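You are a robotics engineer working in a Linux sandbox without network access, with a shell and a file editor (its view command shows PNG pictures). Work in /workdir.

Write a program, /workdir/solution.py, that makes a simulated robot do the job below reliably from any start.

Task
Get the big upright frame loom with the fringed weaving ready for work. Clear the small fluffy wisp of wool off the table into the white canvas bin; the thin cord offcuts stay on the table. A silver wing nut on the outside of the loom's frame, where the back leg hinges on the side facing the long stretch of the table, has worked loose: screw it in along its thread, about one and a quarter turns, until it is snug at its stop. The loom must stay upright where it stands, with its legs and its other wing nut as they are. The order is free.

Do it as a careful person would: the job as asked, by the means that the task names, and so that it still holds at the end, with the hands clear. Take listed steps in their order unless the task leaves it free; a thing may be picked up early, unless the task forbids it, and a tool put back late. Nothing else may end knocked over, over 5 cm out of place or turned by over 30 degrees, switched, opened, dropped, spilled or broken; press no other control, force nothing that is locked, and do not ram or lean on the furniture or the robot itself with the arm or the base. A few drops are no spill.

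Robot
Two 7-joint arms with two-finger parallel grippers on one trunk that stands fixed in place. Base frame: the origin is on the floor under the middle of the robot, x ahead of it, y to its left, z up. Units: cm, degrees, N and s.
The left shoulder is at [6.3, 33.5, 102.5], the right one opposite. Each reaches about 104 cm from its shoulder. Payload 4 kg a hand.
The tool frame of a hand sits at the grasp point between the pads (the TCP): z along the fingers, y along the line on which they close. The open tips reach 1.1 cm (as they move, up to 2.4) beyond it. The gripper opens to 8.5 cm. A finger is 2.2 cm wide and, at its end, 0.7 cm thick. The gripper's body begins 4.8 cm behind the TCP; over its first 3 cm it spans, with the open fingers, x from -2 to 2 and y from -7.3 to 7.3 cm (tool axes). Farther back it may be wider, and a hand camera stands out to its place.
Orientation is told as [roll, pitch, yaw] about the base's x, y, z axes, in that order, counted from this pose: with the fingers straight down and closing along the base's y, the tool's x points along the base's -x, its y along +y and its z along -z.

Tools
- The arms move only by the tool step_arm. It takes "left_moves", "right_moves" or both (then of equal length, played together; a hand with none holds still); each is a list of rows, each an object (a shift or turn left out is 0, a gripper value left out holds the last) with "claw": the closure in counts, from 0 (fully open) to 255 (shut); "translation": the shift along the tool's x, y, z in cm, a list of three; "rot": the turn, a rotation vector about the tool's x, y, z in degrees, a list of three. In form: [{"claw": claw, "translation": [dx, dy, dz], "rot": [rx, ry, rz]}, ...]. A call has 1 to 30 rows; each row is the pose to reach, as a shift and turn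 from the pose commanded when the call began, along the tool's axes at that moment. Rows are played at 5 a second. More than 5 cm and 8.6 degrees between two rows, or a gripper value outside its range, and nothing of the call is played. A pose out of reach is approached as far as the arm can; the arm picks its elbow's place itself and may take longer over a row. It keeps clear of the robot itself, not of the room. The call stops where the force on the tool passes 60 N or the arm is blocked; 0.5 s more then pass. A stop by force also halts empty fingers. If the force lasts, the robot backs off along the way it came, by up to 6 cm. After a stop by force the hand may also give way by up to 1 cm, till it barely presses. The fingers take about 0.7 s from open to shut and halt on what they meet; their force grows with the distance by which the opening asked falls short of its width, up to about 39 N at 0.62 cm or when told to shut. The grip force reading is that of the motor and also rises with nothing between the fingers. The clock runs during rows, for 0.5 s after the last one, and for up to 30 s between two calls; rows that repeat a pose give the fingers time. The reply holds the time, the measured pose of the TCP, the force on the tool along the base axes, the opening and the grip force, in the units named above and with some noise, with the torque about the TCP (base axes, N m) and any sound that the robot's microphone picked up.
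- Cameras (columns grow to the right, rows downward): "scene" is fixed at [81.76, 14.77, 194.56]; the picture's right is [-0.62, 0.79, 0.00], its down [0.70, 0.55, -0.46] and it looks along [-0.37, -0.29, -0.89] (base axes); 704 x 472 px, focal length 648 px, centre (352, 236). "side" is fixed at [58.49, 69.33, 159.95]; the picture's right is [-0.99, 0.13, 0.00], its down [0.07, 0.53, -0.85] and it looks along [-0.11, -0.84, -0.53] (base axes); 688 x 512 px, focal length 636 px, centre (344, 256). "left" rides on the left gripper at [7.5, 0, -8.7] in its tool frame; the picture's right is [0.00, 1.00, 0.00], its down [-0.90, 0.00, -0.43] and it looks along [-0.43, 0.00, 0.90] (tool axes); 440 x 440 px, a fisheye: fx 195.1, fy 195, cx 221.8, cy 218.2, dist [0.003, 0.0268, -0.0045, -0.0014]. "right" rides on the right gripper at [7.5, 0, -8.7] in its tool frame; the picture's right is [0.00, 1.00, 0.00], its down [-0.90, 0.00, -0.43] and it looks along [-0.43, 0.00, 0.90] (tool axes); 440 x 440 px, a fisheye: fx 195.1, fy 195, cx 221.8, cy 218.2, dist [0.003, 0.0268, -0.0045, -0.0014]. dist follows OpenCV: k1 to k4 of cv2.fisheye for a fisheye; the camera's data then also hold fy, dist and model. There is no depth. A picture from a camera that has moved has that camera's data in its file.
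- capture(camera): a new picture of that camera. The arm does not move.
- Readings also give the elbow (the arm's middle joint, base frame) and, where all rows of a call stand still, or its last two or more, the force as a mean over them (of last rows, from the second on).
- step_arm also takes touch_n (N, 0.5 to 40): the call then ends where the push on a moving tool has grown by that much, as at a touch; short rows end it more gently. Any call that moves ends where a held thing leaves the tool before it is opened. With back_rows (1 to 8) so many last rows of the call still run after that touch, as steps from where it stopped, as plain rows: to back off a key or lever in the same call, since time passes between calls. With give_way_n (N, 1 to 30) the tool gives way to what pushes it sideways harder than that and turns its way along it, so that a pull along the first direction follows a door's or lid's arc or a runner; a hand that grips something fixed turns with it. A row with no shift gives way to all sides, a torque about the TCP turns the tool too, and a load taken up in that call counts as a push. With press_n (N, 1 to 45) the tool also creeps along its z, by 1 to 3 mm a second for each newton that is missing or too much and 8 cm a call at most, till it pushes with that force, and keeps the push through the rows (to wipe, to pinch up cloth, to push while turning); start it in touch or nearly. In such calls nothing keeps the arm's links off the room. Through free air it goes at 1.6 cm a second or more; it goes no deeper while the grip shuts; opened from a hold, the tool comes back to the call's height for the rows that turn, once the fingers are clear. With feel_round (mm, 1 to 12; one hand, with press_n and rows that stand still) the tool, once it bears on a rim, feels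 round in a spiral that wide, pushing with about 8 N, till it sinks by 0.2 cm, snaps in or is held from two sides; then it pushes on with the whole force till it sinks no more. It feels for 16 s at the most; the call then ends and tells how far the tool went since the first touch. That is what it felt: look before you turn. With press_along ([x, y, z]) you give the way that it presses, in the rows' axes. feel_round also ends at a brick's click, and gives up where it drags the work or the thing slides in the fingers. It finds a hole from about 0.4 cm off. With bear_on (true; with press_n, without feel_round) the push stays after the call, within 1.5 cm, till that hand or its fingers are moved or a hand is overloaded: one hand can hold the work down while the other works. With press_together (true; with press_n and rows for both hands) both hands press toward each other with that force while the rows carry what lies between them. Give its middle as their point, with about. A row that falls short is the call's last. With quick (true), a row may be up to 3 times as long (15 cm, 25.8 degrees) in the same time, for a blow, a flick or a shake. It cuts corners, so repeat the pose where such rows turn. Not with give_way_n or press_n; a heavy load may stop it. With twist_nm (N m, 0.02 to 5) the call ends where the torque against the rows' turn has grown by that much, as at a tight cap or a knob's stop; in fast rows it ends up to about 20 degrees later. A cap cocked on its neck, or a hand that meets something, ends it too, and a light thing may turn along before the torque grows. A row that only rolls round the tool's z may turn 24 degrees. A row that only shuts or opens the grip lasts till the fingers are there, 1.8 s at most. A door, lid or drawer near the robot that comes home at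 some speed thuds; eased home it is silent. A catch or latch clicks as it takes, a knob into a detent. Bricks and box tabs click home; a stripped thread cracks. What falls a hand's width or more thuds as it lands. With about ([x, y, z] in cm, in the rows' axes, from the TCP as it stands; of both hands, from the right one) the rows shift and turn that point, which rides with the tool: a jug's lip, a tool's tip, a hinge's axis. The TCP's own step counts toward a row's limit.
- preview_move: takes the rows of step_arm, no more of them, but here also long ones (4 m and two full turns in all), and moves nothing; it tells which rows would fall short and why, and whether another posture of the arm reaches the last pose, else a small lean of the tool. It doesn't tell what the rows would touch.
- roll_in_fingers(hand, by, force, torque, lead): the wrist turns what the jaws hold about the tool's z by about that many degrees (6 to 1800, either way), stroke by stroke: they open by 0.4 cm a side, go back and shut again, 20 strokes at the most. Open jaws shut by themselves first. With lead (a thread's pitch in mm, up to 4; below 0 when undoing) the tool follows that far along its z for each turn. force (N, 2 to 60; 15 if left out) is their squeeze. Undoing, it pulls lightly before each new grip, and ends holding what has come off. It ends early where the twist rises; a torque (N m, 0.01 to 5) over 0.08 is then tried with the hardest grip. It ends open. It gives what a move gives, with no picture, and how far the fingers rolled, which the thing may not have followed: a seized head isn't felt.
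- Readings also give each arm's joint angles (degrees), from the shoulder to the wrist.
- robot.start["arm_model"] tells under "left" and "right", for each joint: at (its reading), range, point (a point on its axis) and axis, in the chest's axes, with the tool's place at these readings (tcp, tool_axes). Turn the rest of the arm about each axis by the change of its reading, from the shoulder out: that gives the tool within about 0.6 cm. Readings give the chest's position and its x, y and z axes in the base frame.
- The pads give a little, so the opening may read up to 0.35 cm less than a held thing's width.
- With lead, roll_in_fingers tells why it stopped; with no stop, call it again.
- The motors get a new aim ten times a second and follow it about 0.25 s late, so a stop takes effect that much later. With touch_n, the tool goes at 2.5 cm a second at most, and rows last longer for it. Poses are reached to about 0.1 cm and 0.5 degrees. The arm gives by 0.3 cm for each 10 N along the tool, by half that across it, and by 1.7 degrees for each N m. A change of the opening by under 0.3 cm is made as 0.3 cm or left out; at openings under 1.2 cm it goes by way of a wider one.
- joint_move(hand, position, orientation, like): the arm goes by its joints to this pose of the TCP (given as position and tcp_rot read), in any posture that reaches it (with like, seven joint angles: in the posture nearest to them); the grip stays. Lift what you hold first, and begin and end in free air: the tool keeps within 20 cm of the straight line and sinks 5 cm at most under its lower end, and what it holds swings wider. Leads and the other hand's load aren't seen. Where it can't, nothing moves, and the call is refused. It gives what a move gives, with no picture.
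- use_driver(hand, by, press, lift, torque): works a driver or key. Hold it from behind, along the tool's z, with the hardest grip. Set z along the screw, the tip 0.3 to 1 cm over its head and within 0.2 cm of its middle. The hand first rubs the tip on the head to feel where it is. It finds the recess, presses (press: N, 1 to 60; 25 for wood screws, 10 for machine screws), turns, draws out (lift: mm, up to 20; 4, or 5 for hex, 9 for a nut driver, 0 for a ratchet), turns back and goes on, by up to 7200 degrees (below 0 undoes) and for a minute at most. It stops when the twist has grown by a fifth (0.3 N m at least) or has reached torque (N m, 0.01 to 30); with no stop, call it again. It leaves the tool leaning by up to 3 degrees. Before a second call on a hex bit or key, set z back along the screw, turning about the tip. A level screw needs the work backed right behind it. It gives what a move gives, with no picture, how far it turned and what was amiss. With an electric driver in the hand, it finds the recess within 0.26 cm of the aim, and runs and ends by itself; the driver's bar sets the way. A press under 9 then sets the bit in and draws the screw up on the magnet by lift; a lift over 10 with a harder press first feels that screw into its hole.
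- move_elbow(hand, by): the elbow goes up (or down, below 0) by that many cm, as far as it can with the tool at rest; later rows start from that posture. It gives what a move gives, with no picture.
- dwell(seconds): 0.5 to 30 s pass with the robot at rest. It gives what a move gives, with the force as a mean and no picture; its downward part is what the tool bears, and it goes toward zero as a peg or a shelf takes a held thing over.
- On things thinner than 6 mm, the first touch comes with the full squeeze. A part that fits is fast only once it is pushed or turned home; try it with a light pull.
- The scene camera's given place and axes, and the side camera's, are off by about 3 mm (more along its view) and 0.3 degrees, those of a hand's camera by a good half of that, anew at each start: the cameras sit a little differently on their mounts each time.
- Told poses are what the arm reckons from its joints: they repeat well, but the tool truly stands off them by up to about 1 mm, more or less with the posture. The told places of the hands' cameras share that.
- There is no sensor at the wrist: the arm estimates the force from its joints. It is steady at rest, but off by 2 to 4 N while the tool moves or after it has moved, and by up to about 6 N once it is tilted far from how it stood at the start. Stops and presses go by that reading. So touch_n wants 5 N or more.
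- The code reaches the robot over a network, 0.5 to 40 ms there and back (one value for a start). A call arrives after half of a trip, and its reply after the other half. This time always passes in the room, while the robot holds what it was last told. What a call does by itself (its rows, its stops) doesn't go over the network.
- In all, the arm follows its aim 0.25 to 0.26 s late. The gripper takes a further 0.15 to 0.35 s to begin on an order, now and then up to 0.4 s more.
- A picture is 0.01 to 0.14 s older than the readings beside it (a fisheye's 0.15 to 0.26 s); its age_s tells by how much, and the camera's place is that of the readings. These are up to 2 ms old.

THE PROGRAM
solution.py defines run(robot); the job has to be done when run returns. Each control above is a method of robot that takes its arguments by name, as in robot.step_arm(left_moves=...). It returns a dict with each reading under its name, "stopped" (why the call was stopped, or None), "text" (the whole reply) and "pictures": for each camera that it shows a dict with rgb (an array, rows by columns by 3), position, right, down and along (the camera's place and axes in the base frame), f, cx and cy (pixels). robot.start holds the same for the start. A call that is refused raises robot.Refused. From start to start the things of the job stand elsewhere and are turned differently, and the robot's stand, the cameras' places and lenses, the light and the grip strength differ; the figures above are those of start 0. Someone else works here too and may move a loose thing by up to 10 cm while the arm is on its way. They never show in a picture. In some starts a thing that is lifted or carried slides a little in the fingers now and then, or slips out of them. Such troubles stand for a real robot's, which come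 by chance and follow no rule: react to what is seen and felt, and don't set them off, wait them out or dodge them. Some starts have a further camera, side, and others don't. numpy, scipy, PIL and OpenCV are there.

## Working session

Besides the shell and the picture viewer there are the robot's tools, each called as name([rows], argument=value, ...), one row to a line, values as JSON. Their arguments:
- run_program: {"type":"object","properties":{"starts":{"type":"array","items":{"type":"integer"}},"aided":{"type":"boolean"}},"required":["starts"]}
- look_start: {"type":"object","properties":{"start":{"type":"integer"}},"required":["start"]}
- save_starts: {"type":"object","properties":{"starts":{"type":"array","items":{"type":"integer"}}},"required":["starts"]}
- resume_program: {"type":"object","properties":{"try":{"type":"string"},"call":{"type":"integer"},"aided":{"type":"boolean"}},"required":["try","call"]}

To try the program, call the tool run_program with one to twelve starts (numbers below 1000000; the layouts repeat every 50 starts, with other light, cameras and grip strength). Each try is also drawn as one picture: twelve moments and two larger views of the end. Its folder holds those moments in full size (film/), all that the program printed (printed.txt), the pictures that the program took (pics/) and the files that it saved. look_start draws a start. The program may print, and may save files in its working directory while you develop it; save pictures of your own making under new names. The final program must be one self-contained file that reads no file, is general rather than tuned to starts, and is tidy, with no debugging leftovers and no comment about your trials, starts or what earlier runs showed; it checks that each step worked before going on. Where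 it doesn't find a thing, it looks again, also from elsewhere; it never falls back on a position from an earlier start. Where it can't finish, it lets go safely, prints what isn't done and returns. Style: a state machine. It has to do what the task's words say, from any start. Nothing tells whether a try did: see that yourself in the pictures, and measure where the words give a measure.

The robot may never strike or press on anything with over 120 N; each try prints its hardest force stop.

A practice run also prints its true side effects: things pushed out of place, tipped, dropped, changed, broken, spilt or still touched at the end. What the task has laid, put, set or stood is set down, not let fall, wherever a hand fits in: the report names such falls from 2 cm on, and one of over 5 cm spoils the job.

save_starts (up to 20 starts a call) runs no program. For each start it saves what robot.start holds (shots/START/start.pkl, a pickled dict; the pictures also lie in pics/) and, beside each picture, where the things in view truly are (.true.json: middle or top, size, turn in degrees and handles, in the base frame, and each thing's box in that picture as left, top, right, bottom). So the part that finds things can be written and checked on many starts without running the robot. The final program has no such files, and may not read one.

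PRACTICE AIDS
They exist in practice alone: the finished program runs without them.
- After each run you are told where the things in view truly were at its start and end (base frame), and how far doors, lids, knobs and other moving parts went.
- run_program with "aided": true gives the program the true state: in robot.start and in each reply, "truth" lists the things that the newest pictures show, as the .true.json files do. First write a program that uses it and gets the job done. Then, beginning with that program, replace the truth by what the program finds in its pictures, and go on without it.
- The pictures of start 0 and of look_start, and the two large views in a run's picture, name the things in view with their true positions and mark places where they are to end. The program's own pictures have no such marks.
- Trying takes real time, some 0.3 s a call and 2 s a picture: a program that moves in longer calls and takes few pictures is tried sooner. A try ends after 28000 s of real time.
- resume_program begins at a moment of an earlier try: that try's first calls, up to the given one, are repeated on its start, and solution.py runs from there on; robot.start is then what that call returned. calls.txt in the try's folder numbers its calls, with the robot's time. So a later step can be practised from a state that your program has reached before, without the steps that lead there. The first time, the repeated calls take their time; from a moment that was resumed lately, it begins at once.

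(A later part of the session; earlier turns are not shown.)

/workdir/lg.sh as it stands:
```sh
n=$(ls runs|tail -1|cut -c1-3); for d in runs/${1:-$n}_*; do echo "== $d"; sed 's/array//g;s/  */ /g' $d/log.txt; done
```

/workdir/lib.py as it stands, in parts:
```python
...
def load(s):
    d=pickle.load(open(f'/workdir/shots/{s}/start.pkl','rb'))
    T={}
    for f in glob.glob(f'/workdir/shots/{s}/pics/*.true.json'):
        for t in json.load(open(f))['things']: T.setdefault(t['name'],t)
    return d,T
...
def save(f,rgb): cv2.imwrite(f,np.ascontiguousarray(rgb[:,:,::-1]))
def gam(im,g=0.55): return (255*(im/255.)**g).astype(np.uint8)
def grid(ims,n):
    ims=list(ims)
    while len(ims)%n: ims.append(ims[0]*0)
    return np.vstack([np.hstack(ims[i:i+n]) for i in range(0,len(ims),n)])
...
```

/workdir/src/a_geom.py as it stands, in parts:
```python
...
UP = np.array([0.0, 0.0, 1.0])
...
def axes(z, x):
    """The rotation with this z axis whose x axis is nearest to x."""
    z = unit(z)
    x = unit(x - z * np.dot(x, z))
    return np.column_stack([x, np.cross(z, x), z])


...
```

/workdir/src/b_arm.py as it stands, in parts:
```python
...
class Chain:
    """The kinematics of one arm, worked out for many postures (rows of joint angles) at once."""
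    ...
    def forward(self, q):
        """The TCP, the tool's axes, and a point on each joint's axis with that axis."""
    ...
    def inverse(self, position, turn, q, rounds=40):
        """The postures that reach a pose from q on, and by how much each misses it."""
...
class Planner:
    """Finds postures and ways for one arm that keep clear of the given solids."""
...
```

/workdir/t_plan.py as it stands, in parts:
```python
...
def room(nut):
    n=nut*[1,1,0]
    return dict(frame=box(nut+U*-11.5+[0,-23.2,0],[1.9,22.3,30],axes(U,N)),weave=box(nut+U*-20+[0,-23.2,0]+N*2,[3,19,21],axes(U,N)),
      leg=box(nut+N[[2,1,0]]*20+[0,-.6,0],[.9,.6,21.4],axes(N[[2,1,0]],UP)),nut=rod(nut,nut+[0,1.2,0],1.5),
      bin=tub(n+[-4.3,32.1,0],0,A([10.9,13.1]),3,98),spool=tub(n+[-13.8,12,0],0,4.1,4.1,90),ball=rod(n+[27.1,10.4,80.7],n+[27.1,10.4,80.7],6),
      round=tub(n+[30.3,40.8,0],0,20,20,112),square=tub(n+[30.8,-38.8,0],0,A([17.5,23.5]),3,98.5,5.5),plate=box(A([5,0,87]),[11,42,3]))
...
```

```bash
cd /workdir; bash lg.sh 017; ls runs/017_start22 runs/017_start22/film runs/017_start22/pics; cat runs/017_start22/calls.txt | cut -c1-200; cat runs/010_start1/solution.py | tail -80
```

```text
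== runs/017_start19
lookout [ 8. 15. 110.] F [ 1.4 2. -0.1] w 8.51 (([16.6, -8.9, 76.1]), 7.0, 0) 
== runs/017_start22
lookout [ 8. 15. 110.] F [-0.9 -1.1 -1. ] w 8.51 (([28.5, -2.5, 76.1]), -158.0, 0) 
plan m-1.1 room 1.2 w8.4 drag False sl9 sk72
down [28.5 -2.5 77.5] F [-0.1 0.9 0.2] w 8.51 (([28.5, -2.5, 76.1]), -158.0, 0) 
shut [28.1 -2. 78.5] F [0.2 0.1 5.1] w 3.52 (([28.1, -3.1, 75.7]), -155.0, 8) 
out [27.4 0.2 89.5] F [ 0. -0.8 -1.2] w 3.52 (([27.8, -1.4, 86.9]), -162.0, 20) 
touch stopped in row 4 (right hand): the force on the to [-3.6 27.6 95.1] F [1.2 0. 0.9] w 3.52 (([-3.1, 26.7, 92.3]), -28.0, 34) 
open [-3.6 27.5 95.4] F [ 2.3 -2.4 -1. ] w 8.4 (([ 1.2, 25.5, 76.1]), -180.0, 180) 
up [-3.7 27.5 95.5] F [ 1.4 -1.6 -0.9] w 8.4 (([ 1.2, 25.5, 76.1]), -180.0, 180) 
== runs/017_start23
lookout [ 8. 15. 110.] F [2.3 0.8 0.3] w 8.51 (([38.7, 8.1, 76.1]), -147.0, 0) 
plan m-7.4 room -1.7 w8.2 drag True sl9 sk29
down stopped in row 7 (right hand): the force on the to [39.7 5.1 81.1] F [2.1 0.7 2.4] w 8.26 (([38.7, 8.1, 76.1]), -147.0, 0) (([27. , 11.1, 80.7]), -89.0, 0)
dragged [39.8 -3. 79.1] F [1.2 0.9 0.6] w 8.26 (([38.7, 8. , 76.1]), -148.0, 0) (([27. , 11.2, 80.7]), -89.0, 0)
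lookout [ 8. 15. 110.] F [0.4 1.3 0.1] w 8.26 (([38.7, 8. , 76.1]), -148.0, 0) (([27. , 11.2, 80.7]), -89.0, 0)
plan m-6.4 room -1.1 w8.4 drag True sl53 sk78
down [39.8 7.2 81.4] F [ 1. -0.4 7.2] w 8.26 (([38.9, 8.1, 76. ]), -148.0, 0) (([26.9, 11.2, 80.6]), -88.0, 1)
dragged [36.2 0.3 80.8] F [0.7 1.6 1.2] w 8.26 (([38.6, 7.6, 76.1]), -150.0, 0) (([27.7, 10.6, 80.6]), -118.0, 1)
lookout [ 8. 15. 110.] F [1.5 1. 0.9] w 8.26 (([38.6, 7.6, 76.1]), -150.0, 0) 
plan m-7.4 room -1.6 w7.6 drag True sl52 sk82
down stopped in row 6 (right hand): the force on the to [38.8 6.6 82.1] F [2.6 0.8 2.5] w 7.65 (([38.6, 7.6, 76.1]), -150.0, 0) (([27.6, 11.2, 80.6]), -117.0, 1)
dragged [35.1 1.1 80.6] F [ 0.6 -1.6 1.7] w 7.65 (([38.6, 7.6, 76.1]), -150.0, 0) (([28.1, 10.9, 80.6]), -130.0, 1)
lookout [ 8.1 15. 110. ] F [ 1.1 -0.4 -0.6] w 7.65 (([38.6, 7.6, 76.1]), -150.0, 0) (([28.1, 10.8, 80.7]), -131.0, 0)
plan m-7.5 room -2.8 w8.4 drag False sl9 sk28
down stopped in row 3 (right hand): the force on the to [36.4 5.9 82.4] F [0.8 1.1 1.6] w 8.45 (([38.6, 7.6, 76.1]), -150.0, 0) (([28.2, 10.8, 80.6]), -131.0, 1)
shut [35.8 5.6 79. ] F [ 2.7 -2.3 12.6] w 0.0 (([38.8, 7.8, 76.1]), -149.0, 1) (([27.4, 12.7, 80.1]), -135.0, 5)
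out [33.3 5. 92.4] F [1.1 1.5 1.7] w 4.99 (([39.4, 8.7, 76.1]), -153.0, 0) (([25.4, 13.2, 80.7]), -124.0, 0)
lookout [ 8. 15. 109.9] F [1.6 1. 2.3] w 4.96 (([39.4, 8.7, 76.1]), -153.0, 0) (([25.4, 13.2, 80.7]), -124.0, 0)
plan m-3.4 room -0.9 w7.7 drag False sl4 sk22
down [38.7 7.5 77.3] F [ 0.7 -0.7 1.4] w 7.74 (([39.4, 8.7, 76.1]), -153.0, 0) (([25. , 13.3, 80.8]), -129.0, 4)
shut [38. 7.5 77.7] F [ 0.7 -1.4 2.6] w 1.95 (([40.1, 7.6, 76.2]), -172.0, 6) (([24.7, 13.5, 80.8]), -133.0, 1)
out [33.6 6. 91. ] F [2.7 1.2 0.9] w 1.92 (([35.8, 5.3, 89.6]), 170.0, 3) (([24.7, 13.4, 80.7]), -133.0, 0)
touch stopped in row 3 (right hand): the force on the to [-4.1 27.4 95.4] F [1.2 0.1 1. ] w 1.92 (([-4.5, 27.4, 92.8]), -91.0, 55) (([20.7, 16.8, 80.9]), -141.0, 50)
open [-4.2 27.4 95.7] F [ 3.1 -0.2 1.3] w 5.38 (([-4.2, 25.1, 76.1]), -148.0, 0) (([20.7, 16.8, 80.9]), -141.0, 50)
up [-4.2 27.4 95.6] F [2.7 1. 1. ] w 5.41 (([-4.2, 25.1, 76.1]), -148.0, 0) (([20.7, 16.8, 80.9]), -141.0, 50)
== runs/017_start5
lookout [ 8. 15. 110.] F [ 0.2 0.1 -1.2] w 8.51 (([37.8, 10.1, 76.1]), -120.0, 0) 
plan m-6.5 room -0.9 w8.2 drag True sl9 sk48
down stopped in row 6 (right hand): the force on the to [38.2 6.1 81.3] F [ 1. -1.7 0.2] w 8.51 (([37.8, 10.1, 76.1]), -120.0, 0) 
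dragged [42.5 0.2 79.5] F [-1.9 -1.8 -1.1] w 8.24 (([37.8, 10.2, 76.1]), -120.0, 0) 
lookout [ 8. 15. 110.] F [-0.3 -1.1 -0.4] w 8.24 (([37.8, 10.2, 76.1]), -120.0, 0) 
plan m-6.4 room -0.9 w8.4 drag True sl9 sk49
down stopped in row 5 (right hand): the force on the to [37.9 6. 81.6] F [ 0.5 -0.9 1.1] w 8.24 (([37.8, 10.2, 76.1]), -120.0, 0) 
dragged [41.4 -0.7 78.9] F [-0.3 -0.8 -1.6] w 8.24 (([38. , 10.1, 76.1]), -123.0, 0) (([26.6, 10.6, 80.7]), -88.0, 0)
lookout [ 8. 14.9 110. ] F [-1.5 -0.2 -1.6] w 8.24 (([38. , 10.1, 76.1]), -123.0, 0) (([26.6, 10.6, 80.7]), -88.0, 0)
plan m-5.6 room -0.5 w8.3 drag True sl10 sk42
down stopped in row 6 (right hand): the force on the to [38.8 6.6 81.2] F [-0.3 -0.5 1.8] w 8.24 (([38. , 10.1, 76.1]), -123.0, 0) (([26.5, 10.8, 80.7]), -87.0, 0)
dragged [42.1 0. 79.4] F [-2.6 0.8 -0.8] w 8.24 (([38. , 10. , 76.1]), -123.0, 0) (([26.5, 10.7, 80.7]), -87.0, 0)
lookout [ 8. 15. 110.] F [ 0.8 -0.1 -1.4] w 8.24 (([38. , 10. , 76.1]), -123.0, 0) (([26.5, 10.7, 80.7]), -87.0, 0)
plan m-5.4 room -1.7 w8.3 drag False sl8 sk30
down stopped in row 3 (right hand): the force on the to [37.5 9.6 82.3] F [-0.9 1.3 0.4] w 8.24 (([38. , 10. , 76.1]), -123.0, 0) (([26.5, 10.7, 80.7]), -87.0, 0)
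shut [37.1 9.9 78.8] F [-2.8 4. 9.8] w 0.0 (([38.7, 9.7, 75.9]), -126.0, 9) (([24.1, 12.2, 80.7]), -104.0, 0)
out [30.5 6.4 94.9] F [-0.4 -1.2 -2.2] w 5.04 (([38.8, 9.8, 76.1]), -125.0, 0) (([23.5, 12.2, 80.7]), -100.0, 0)
lookout [ 8. 15. 110.] F [-1.8 -0.3 -1.8] w 5.04 (([38.8, 9.8, 76.1]), -125.0, 0) (([23.5, 12.2, 80.7]), -100.0, 0)
plan m-0.7 room 0.6 w8.2 drag False sl8 sk34
down [38.8 9.1 77.5] F [-0.2 1.5 -0.8] w 8.16 (([38.8, 9.8, 76.1]), -125.0, 0) (([23.5, 12.2, 80.7]), -100.0, 0)
shut [38.1 8.9 78. ] F [-2.4 0.5 -1.5] w 2.27 (([39.1, 9.7, 76.1]), -133.0, 2) (([23.5, 12.2, 80.7]), -100.0, 0)
out [28.7 7.4 95.3] F [ 0.8 1.3 -1.6] w 2.27 (([30. , 7.5, 93.9]), -147.0, 14) (([23.5, 12.2, 80.7]), -100.0, 0)
touch stopped in row 10 (right hand): the force on the t [-4.3 32.8 94.2] F [-0.4 -0.4 -0.5] w 2.24 (([-4.4, 32.5, 92.1]), -63.0, 40) 
open [-4.3 32.8 94.5] F [ 0.7 -0.7 -3.5] w 6.08 (([-2.6, 31.7, 91. ]), -82.0, 90) 
up [ -4.4 32.8 104.9] F [-1.3 -0.5 -2.2] w 6.08 (([-2.6, 31.7, 91. ]), -82.0, 90) 
runs/017_start22:
calls.txt
film
film.png
log.txt
pics
printed.txt
solution.py

runs/017_start22/film:
00_0s.png
01_5s.png
02_13s.png
03_21s.png
04_27s.png
05_33s.png
06_38s.png
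07_46s.png
08_51s.png
09_57s.png
10_62s.png
11_63s.png

runs/017_start22/pics:
000_left.json
000_left.png
000_right.json
000_right.png
000_scene.json
000_scene.png
000_side.json
000_side.png
009_right.json
009_right.png
019_right.json
019_right.png
028_right.json
028_right.png
031_right.json
031_right.png
041_right.json
041_right.png
046_right.json
046_right.png
051_right.json
051_right.png
1 2.4 s joint_move
2 5.1 s joint_move
3 9.0 s joint_move
4 12.6 s joint_move
5 15.7 s joint_move
6 16.7 s dwell
7 16.8 s capture
8 20.7 s step_arm
9 24.2 s joint_move
10 27.3 s step_arm
11 28.4 s dwell
12 31.5 s step_arm
13 32.5 s dwell
14 32.6 s capture
15 34.0 s step_arm
16 35.2 s step_arm
17 36.5 s step_arm
18 37.3 s step_arm
19 38.3 s step_arm
20 39.1 s step_arm
21 40.1 s dwell
22 40.1 s capture
23 41.9 s step_arm
24 42.9 s dwell
25 43.0 s capture
26 45.9 s joint_move
27 48.6 s joint_move
28 51.5 s joint_move
29 52.3 s step_arm
30 53.4 s dwell
31 54.6 s step_arm
32 55.6 s dwell
33 55.7 s capture
34 56.5 s step_arm
35 57.9 s step_arm
36 58.9 s dwell
37 59.0 s capture
38 59.7 s step_arm
39 62.2 s dwell
40 63.3 s dwell
41 63.3 s capture
    if claw is not None:
        for x in rows: x['claw']=claw
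    return robot.step_arm(**{h+'_moves':rows},**kw)
def thing(r,name): return [t for t in r['truth'] if t['name']==name][0]
import warnings; warnings.simplefilter('ignore')
LOG=open('log.txt','w')
def nut(r): 
    o=[]
    for t in r['truth']:
        if 'wing nut' in t['name'] or 'leg' in t['name']: o.append((t['now'],t['centre']))
        if 'frame loom' in t['name']: o.append((t['centre'],t['yaw'],t['tilt']))
    return o
def sh(tag,r): print(tag,r['time'],(r['stopped'] or '')[:12],nut(r),'p',r['left_position'],'F',r['left_wrist_force'],'T',r['left_wrist_torque'][1],'w',r['left_width'],'g',r['left_grasp_force'],'q7',r['left_joint angles'][6],file=LOG,flush=True)
R0=frame((0,-1,0),(0,0,1))
def at(a): return R0@Rot.from_rotvec([0,0,np.radians(a)]).as_matrix()
def roll(robot,deg,step=8,**kw):
    n=int(np.ceil(abs(deg)/step))
    return robot.step_arm(left_moves=[dict(rot=[0,0,deg*k/n]) for k in range(1,n+1)],**kw)
def arc(n,s):
    a=np.radians(s/2);b=np.radians(24)
    return n+41.4*np.array([np.sin(a)-np.sin(b),0,np.cos(a)-np.cos(b)])
class H:
    def __init__(s,robot,r,p,a): s.robot,s.r,s.p,s.a=robot,r,np.array(p,float),a
    def go(s,p=None,a=None,claw=None,step=.5,rstep=8,**kw):
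        p=s.p if p is None else np.array(p,float);a=s.a if a is None else a
        d=at(s.a).T@(p-s.p);n=int(max(1,np.ceil(np.linalg.norm(d)/step),np.ceil(abs(a-s.a)/rstep)))
        rows=[dict(translation=(d*k/n).tolist(),rot=[0,0,(a-s.a)*k/n]) for k in range(1,n+1)]
        if claw is not None:
            for x in rows: x['claw']=claw
        s.r=s.robot.step_arm(left_moves=rows,**kw);s.p,s.a=p,a
        if s.r['stopped']:
            s.p,R=pose(s.r,'left');s.a=a+np.degrees(Rot.from_matrix(at(a).T@R).as_rotvec()[2])
        return s.r
    def claw(s,c): s.r=s.robot.step_arm(left_moves=[dict(claw=c)]);return s.r
    def dwell(s,t): s.r=s.robot.dwell(seconds=t);return s.r
    def nut(s): return thing(s.r,'left wing nut')
    def grip(s,lo=-170,y=2.75):
        t=s.nut();p=np.array(t['pivot'])
        a=24+450-t['now']+(thing(s.r,'left loom leg')['now']-48)/2
        a=(a+133-lo)%180+lo-133
        s.go(s.p*[1,0,1]+[0,p[1]+5,0],claw=190);s.go(p+[0,5,0],step=2)
        s.go(a=a,rstep=20);s.go(p+[0,y,0],step=.7);s.claw(255);sh('shut',s.r)
def begin(robot):
    r=robot.start
    n=np.array(thing(r,'left wing nut')['pivot'])
    r=robot.joint_move(hand='left',position=(n+[0,8,0]).tolist(),orientation=R_to_rpy(at(-156)).tolist(),like=[4,48,-28,84,-90,59,-23])
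    robot.capture(camera='left');r=robot.dwell(seconds=.5)
    return n,H(robot,r,n+[0,8,0],-156)
U=np.array([np.sin(np.radians(24)),0,np.cos(np.radians(24))]);N=np.array([-U[2],0,U[0]])
def run(robot):
    r=robot.start;Y=np.array([0,2.7,0])
    v={36.99:0,36.51:1}[r['left_position'][0]]
    if v==0:
        n,h=begin(robot)
        for s in (45,46.5,47.5):
            h.grip();h.go(arc(n,s-2.5)+Y+[0,0,.1],step=.3);sh('up',h.r);h.go(arc(n,s)+Y-[0,0,.05],step=.1);h.dwell(1);sh('at',h.r)
            h.claw(160);h.dwell(1);sh('open',h.r)
        return
    n=np.array(thing(r,'left wing nut')['pivot'])
    R=frame(-N,U);b=n+U*10+[0,-44.2,0]+N*1.8
    a=Arm(r,'right');q,e=a.ik(b+N*10,R,a.at,200);print(q,e)
    r=robot.joint_move(hand='right',position=(b+N*10).tolist(),orientation=R_to_rpy(R).tolist(),like=q.tolist());show('jm',r,'right')
    robot.capture(camera='right')
    r=line(robot,r,'right',b+N*4,R,claw=180);r=robot.dwell(seconds=.5);robot.capture(camera='right')
    rr=r
    n,h=begin(robot)
    r=line(robot,rr,'right',b+N*.7,R,step=.4);show('in',r,'right');sh('in',r);robot.capture(camera='right')
    r=robot.step_arm(right_moves=[dict(claw=255)]);show('shut',r,'right');sh('hold',r);robot.capture(camera='right')
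    h.dwell(.5)
    for k in range(2):
        h.grip();h.go(a=h.a+185);sh('turn',h.r);h.claw(160);h.dwell(1);sh('open',h.r)
    h.grip();h.go(a=h.a+60);sh('turn',h.r)
    for j in range(12):
        h.go(a=h.a+8,rstep=4);sh('turn8',h.r)
        if h.nut()['now']<0.3: break
    for j in range(2): h.go(a=h.a+5,rstep=2.5);sh('over5',h.r)
    h.go(a=h.a-12,rstep=4);sh('ease',h.r)
    h.claw(160);h.dwell(1);sh('open',h.r);h.go(h.p+[0,4,0]);sh('out',h.r)
    r=robot.step_arm(right_moves=[dict(claw=180)]);sh('right open',r)
    r=line(robot,r,'right',b+N*6,R);r=robot.dwell(seconds=3);sh('right out',r)
```

View /workdir/start0/pics/000_scene.png

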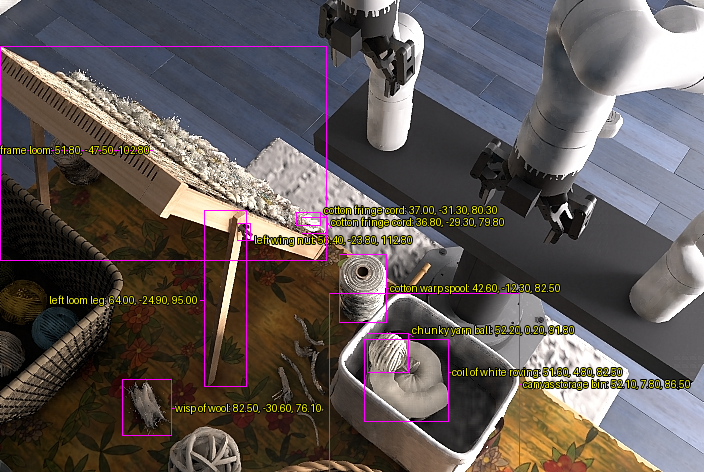

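View /workdir/runs/017_start22/film.png

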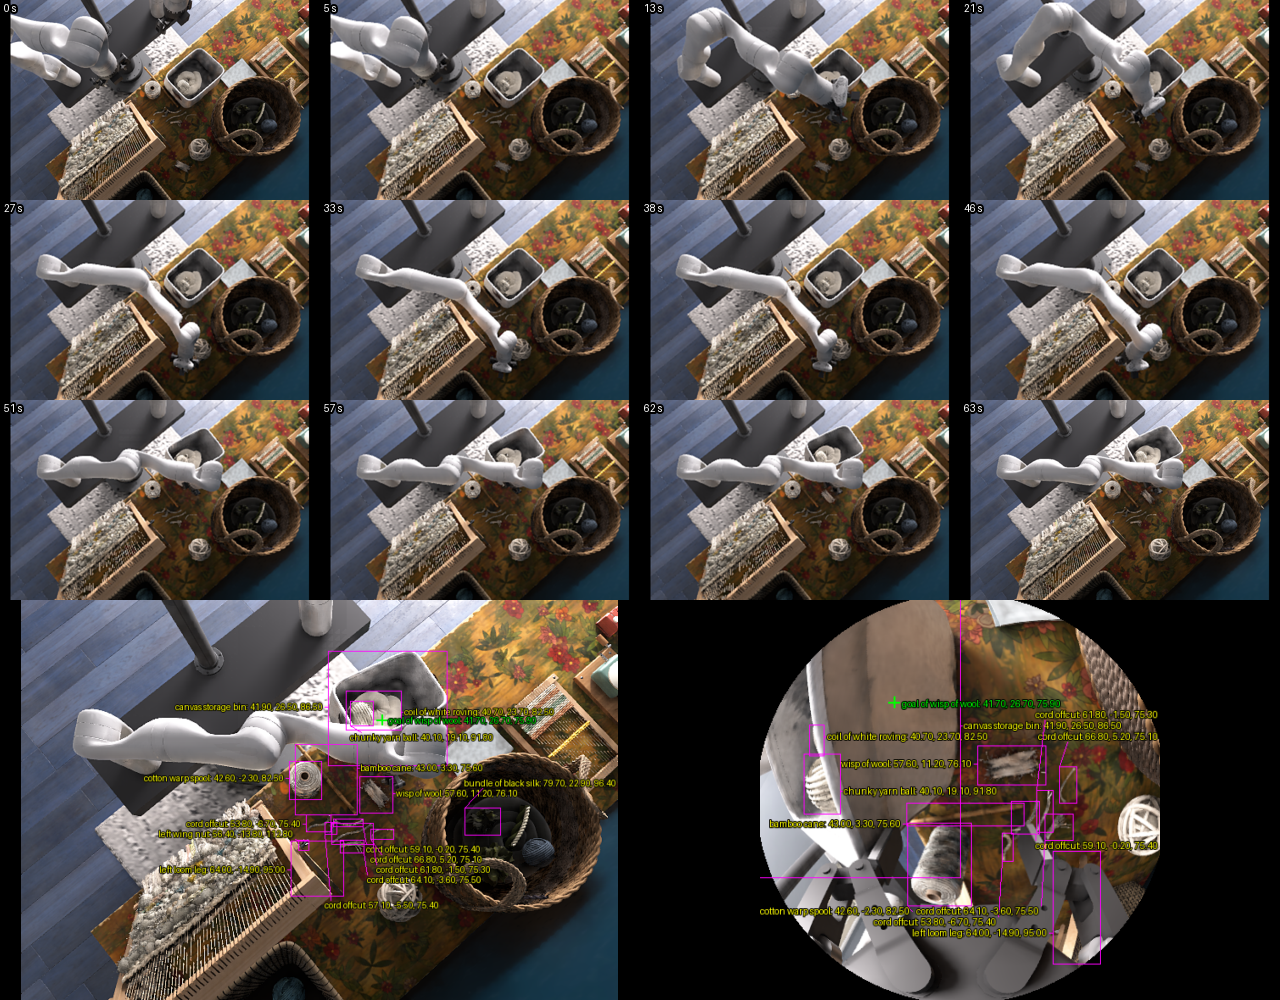

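```bash
cd /workdir; cat runs/017_start22/printed.txt | cut -c1-600; cat runs/017_start5/printed.txt | cut -c1-600; cat runs/017_start5/calls.txt | wc -l
```

```text
111
```

```bash
cd /workdir; cat > /tmp/q.py <<'E'
import sys;sys.path.insert(0,'/workdir')
from t_plan import *
for s in (22,23,5,0):
    d,T=load(s);nut=np.array(T['left wing nut']['pivot']);n=nut*[1,1,0];ch=Chain(d,'right');pl=Planner(ch,list(room(nut).values()))
    q,e=ch.inverse(n+[8,15,110],axes([.5,-.05,-.85],UP),A([[58,51,71,45,-39,77,-20.]]));lo=q[0]
    R=axes(-UP,[0,1,0]);top=n+[-4.3,32.8,106]
    q,e2=ch.inverse(top,R,lo[None]);print(s,nut,lo,e,q,e2,pl.room(q,2),ch.forward(q)[2][0,3])
print(ch.low,ch.high)
E
python3 /tmp/q.py; python3 - <<'E'
import json,glob
for f in sorted(glob.glob('/workdir/runs/017_start22/pics/0*_right.json')):
    c=json.load(open(f));print(f[-14:],{k:c[k] for k in c if k in('position','along','down')})
E
```

```text
22 [ 56. -14. 113.] [ 68.  47.  74.  58. -36.  72. -18.] [0.] [[ 45.  66.  38.  13. -41. 111.  35.]] [14.] [-6.] [ 34.  -6. 119.]
23 [ 61. -19. 113.] [ 59.  47.  71.  54. -39.  72. -13.] [0.] [[ 39.  66.  38.  13. -41. 111.  41.]] [14.] [-6.] [ 36.  -9. 119.]
5 [ 56. -19. 113.] [ 68.  43.  75.  66. -36.  68. -12.] [0.] [[ 47.  59.  37.  13. -35. 111.  47.]] [3.] [3.] [ 31.  -7. 124.]
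0 [ 56. -24. 113.] [ 68.  40.  75.  72. -35.  64.  -6.] [0.] [[ 52.  50.  41.  32. -31. 104.  59.]] [0.] [6.] [ 26.  -8. 129.]
[-169. -120. -169.   13. -169. -111. -169.] [169. 120. 169. 139. 169. 111. 169.]
000_right.json {'position': [27.9, -12.81, 132.57], 'down': [0.9024, 0.0006, 0.4307], 'along': [0.4307, 0.0014, -0.9024]}
009_right.json {'position': [66.43, 0.48, 121.44], 'down': [-0.9913, 0.0974, -0.0894], 'along': [0.0892, -0.0063, -0.996]}
019_right.json {'position': [85.1, -19.8, 88.68], 'down': [-0.6292, 0.7758, -0.0491], 'along': [0.151, 0.06, -0.9867]}
028_right.json {'position': [84.68, -19.3, 89.67], 'down': [-0.6333, 0.7722, -0.0527], 'along': [0.1567, 0.0611, -0.9857]}
031_right.json {'position': [80.9, -15.46, 100.58], 'down': [-0.4547, 0.8418, -0.2908], 'along': [0.3876, -0.107, -0.9156]}
041_right.json {'position': [56.34, 20.6, 103.35], 'down': [-0.1789, -0.8616, 0.475], 'along': [-0.2653, -0.4227, -0.8666]}
046_right.json {'position': [56.26, 20.55, 103.65], 'down': [-0.1787, -0.8615, 0.4752], 'along': [-0.2652, -0.423, -0.8665]}
051_right.json {'position': [56.27, 20.53, 103.68], 'down': [-0.179, -0.8617, 0.4749], 'along': [-0.2668, -0.4221, -0.8665]}
```

```bash
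cd /workdir; python3 - <<'E'
from lib import *
ims=[]
for s in (1,5,9,14,24,31):
    d,T=load(s)
    for k in ('left','right'):
        ims.append(gam(d['pictures'][k]['rgb'],.7))
save('/tmp/a.png',grid(ims,4))
ims=[]
for s in (1,5,9,14,24,31,17,28,36):
    d,T=load(s);im=d['pictures']['scene']['rgb'];print(s,im.shape,d['pictures']['scene']['position'],d['pictures']['scene']['f'],list(d['pictures']))
    ims.append(cv2.resize(gam(im,.7),(600,420),interpolation=cv2.INTER_AREA))
save('/tmp/b.png',grid(ims,3))
E
```

```text
1 (472, 704, 3) [ 60.06  14.24 197.49] 648.4 ['scene', 'right', 'left', 'side']
5 (472, 704, 3) [ 81.24  14.19 197.83] 579.1 ['scene', 'right', 'left', 'side']
9 (472, 704, 3) [ 56.04 -13.03 199.93] 424.8 ['scene', 'right', 'left', 'side']
14 (472, 704, 3) [ 61.52  27.3  195.16] 621.8 ['scene', 'right', 'left', 'side']
24 (472, 704, 3) [ 75.39  24.7  231.52] 613.2 ['scene', 'right', 'left', 'side']
31 (472, 704, 3) [ 71.48  19.11 231.13] 648.4 ['scene', 'right', 'left', 'side']
17 (472, 704, 3) [ 49.16   9.94 197.53] 648.4 ['scene', 'right', 'left', 'side']
28 (472, 704, 3) [ 63.19  11.2  198.67] 648.4 ['scene', 'right', 'left', 'side']
36 (472, 704, 3) [ 59.41  11.93 200.05] 648.4 ['scene', 'right', 'left', 'side']
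```

View /tmp/a.png

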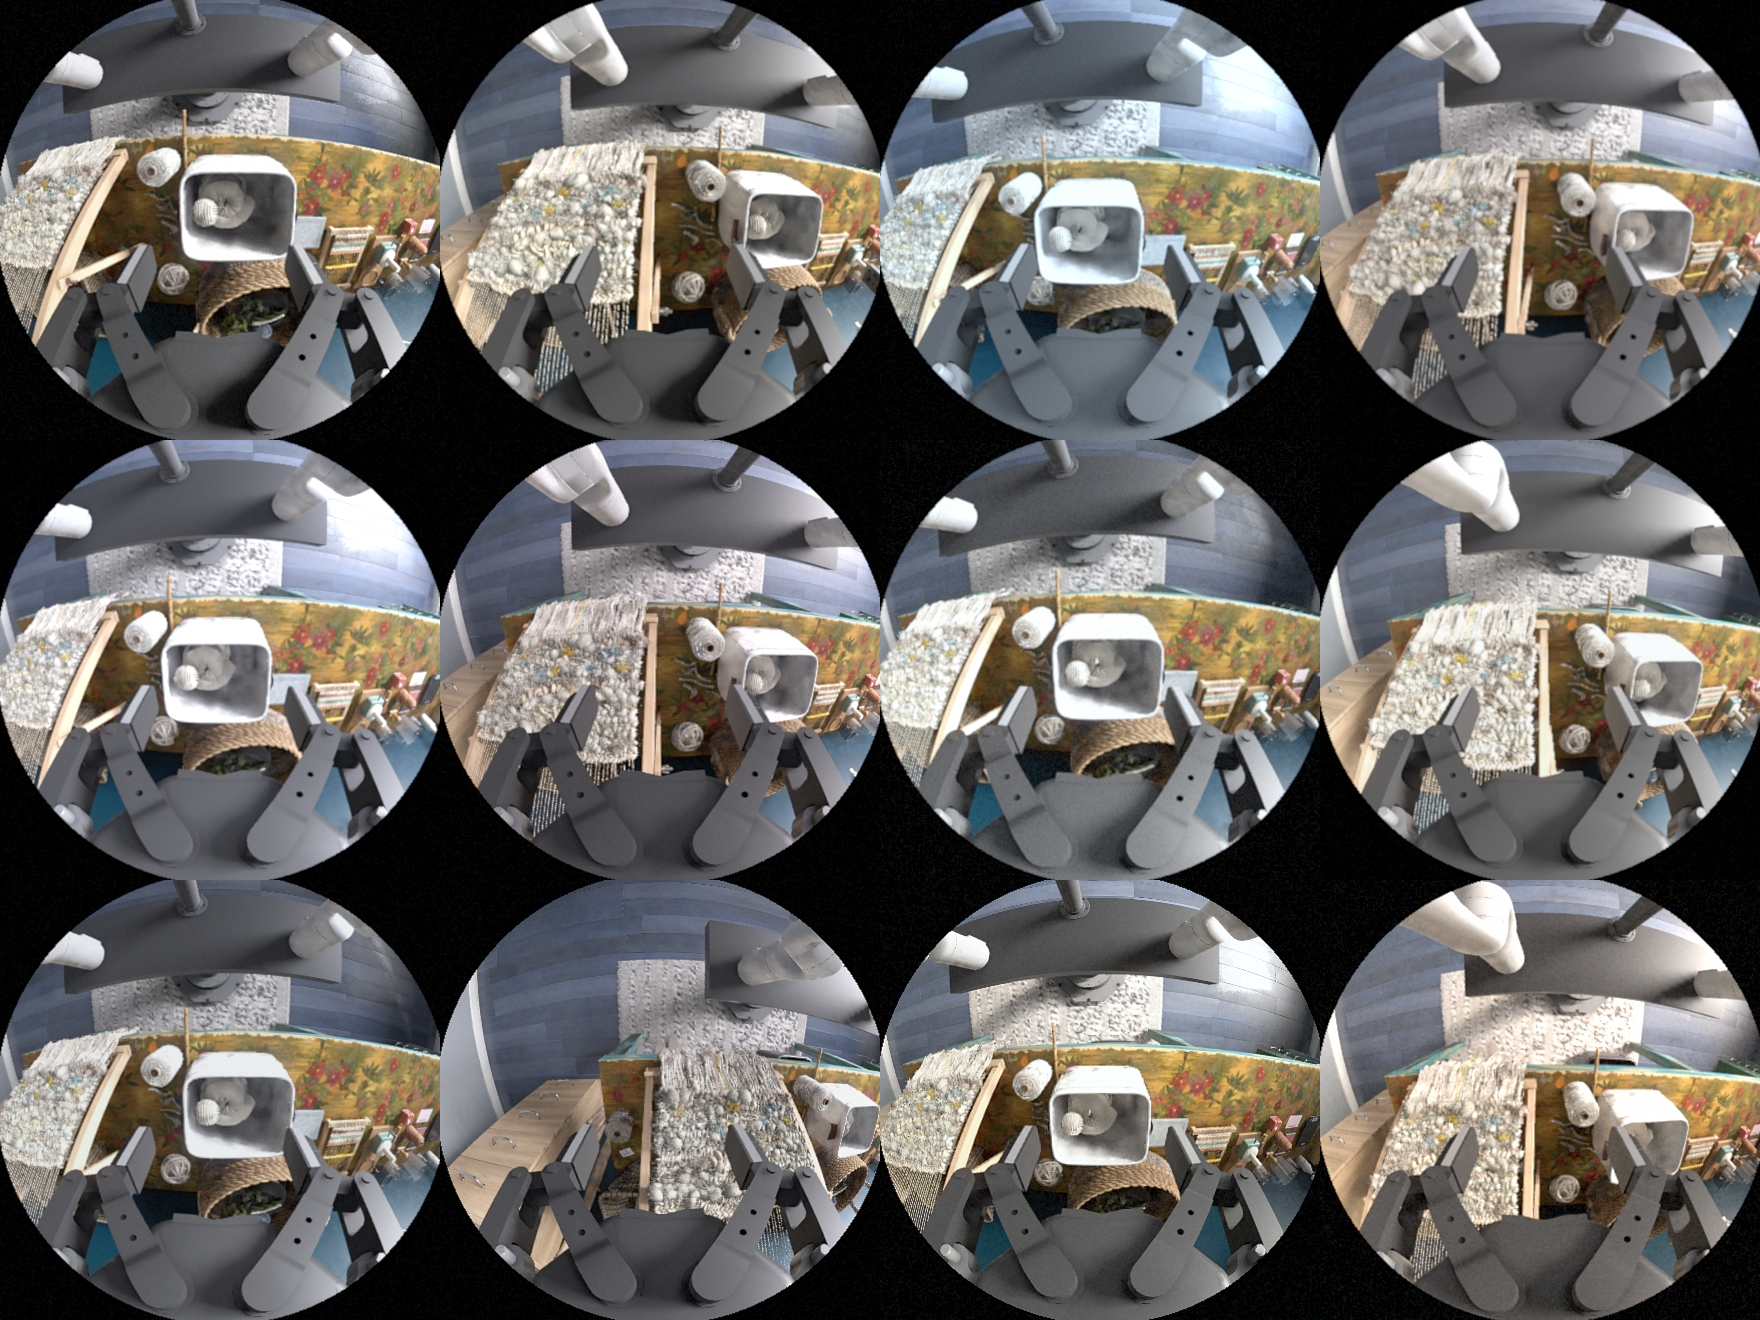

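View /tmp/b.png

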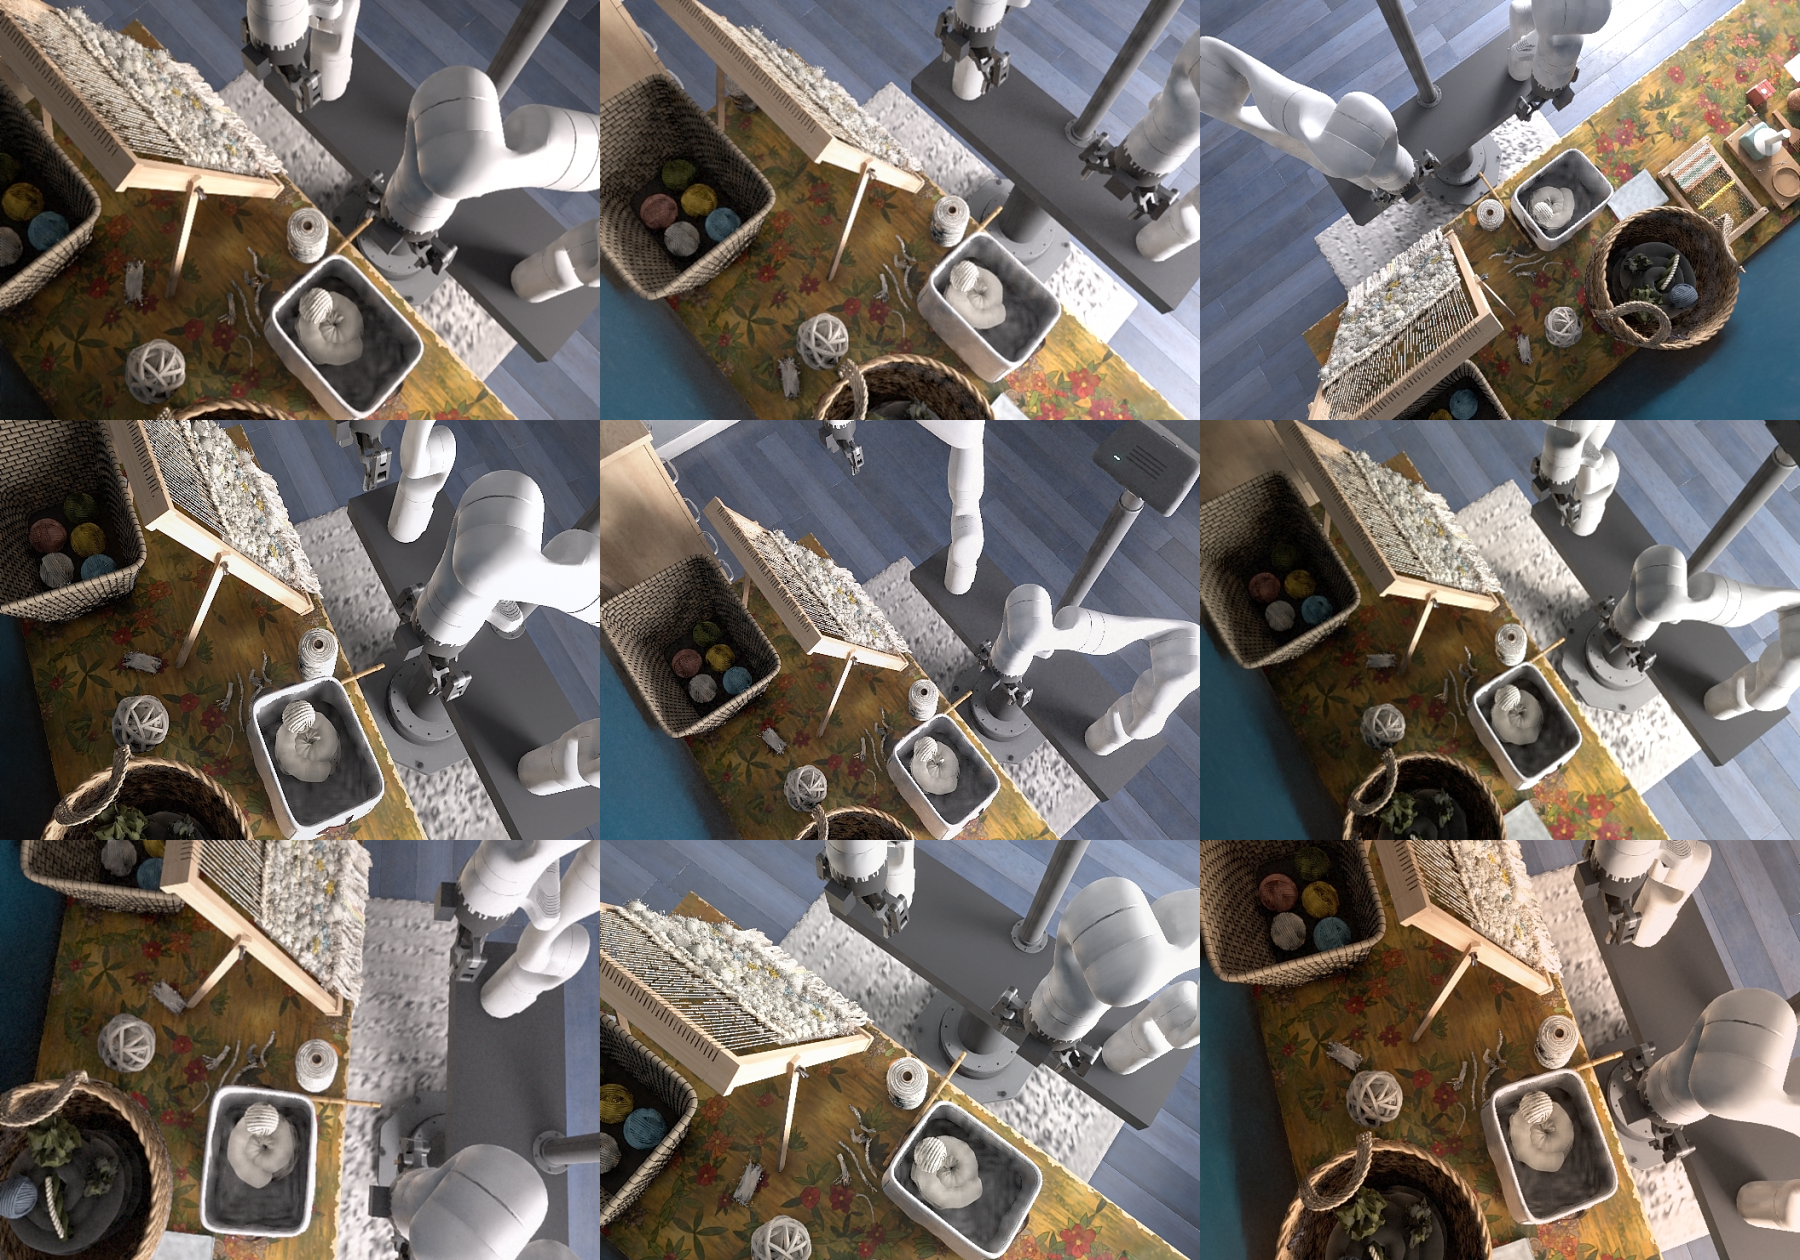

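```bash
cd /workdir; python3 - <<'E'
from lib import *
import collections
C=collections.Counter()
for s in range(40):
    d,T=load(s)
    for k,c in d['pictures'].items(): C[(k,c.get('model'),c['rgb'].shape,tuple(sorted(c)))]+=1
for k,v in C.items(): print(v,k)
d,T=load(5);n=np.array(T['left wing nut']['pivot'])*[1,1,0]
for k,t in T.items():
    if any(w in k for w in('loom','nut','bin','basket','ball','spool','cane','calico','roving')): print(k,np.round(np.array(t['centre'])-n,1),{a:t[a] for a in t if a in('size','yaw','tilt')})
print([ (round(load(s)[0]['pictures']['left']['f']),round(load(s)[0]['pictures']['left']['cx'])) for s in range(0,40,5)])
E
cat wire.py | head -40
```

```text
40 ('scene', None, (472, 704, 3), ('age_s', 'along', 'cx', 'cy', 'down', 'f', 'position', 'rgb', 'right'))
40 ('right', 'fisheye', (440, 440, 3), ('age_s', 'along', 'cx', 'cy', 'dist', 'down', 'f', 'fy', 'model', 'position', 'rgb', 'right'))
40 ('left', 'fisheye', (440, 440, 3), ('age_s', 'along', 'cx', 'cy', 'dist', 'down', 'f', 'fy', 'model', 'position', 'rgb', 'right'))
40 ('side', None, (512, 688, 3), ('age_s', 'along', 'cx', 'cy', 'down', 'f', 'position', 'rgb', 'right'))
left wing nut [  0.    0.5 112.8] {}
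chunky yarn ball [-4.2 24.5 91.8] {'size': [6.6, 6.3, 5.4], 'yaw': -90.0, 'tilt': 0}
frame loom [ -4.6 -23.2 102.8] {'size': [45.0, 28.6, 55.6], 'yaw': -90.0, 'tilt': 0}
left loom leg [ 7.6 -0.6 95. ] {}
cotton warp spool [-13.8  12.   82.5] {'size': [8.1, 8.1, 15.0], 'yaw': -90.0, 'tilt': 0}
canvas storage bin [-4.3 32.1 86.5] {'size': [26.1, 21.7, 23.0], 'yaw': -90.0, 'tilt': 0}
[(195, 222), (195, 222), (195, 222), (195, 222), (195, 222), (195, 222), (195, 222), (195, 222)]
from lib import *
t=np.linspace(0,2*np.pi,80)
def circ(x,y,z,r): return np.stack([x+r*np.cos(t),y+r*np.sin(t),z+0*t],-1)
def rect(x0,x1,y0,y1,z): 
    c=np.array([[x0,y0,z],[x1,y0,z],[x1,y1,z],[x0,y1,z],[x0,y0,z]],float);return np.vstack([np.linspace(c[i],c[i+1],10) for i in range(4)])
W=[circ(30,40.5,101,18.5),circ(30,40.5,88,19),circ(30,40.5,75,16),rect(13,49,-63,-15,98),rect(18,44,-57,-21,75),circ(27.3,10.1,81,6),
   np.array([[27,21,90],[27,21,104],[29,27,111],[37,29,111],[39,24,101]]),rect(-15.15,6.55,19.05,45.15,98),np.array([[50,-60,75],[50,60,75]]),np.array([[50,0,75],[50,0,130]])]
ims=[]
for s in (3,21,11,32,13,9):
    d,T=load(s);n=np.array(T['left wing nut']['pivot'])*[1,1,0];c=d['pictures']['side']
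    im=gam(c['rgb'],.55).copy()
    for w in W: cv2.polylines(im,[(project(c,w+n)*8).astype(np.int32)],False,(0,255,255),1,cv2.LINE_AA,3)
    ims.append(im[:512,:660]);print(c['position']-n)
save('/tmp/a.png',grid(ims,3))
```

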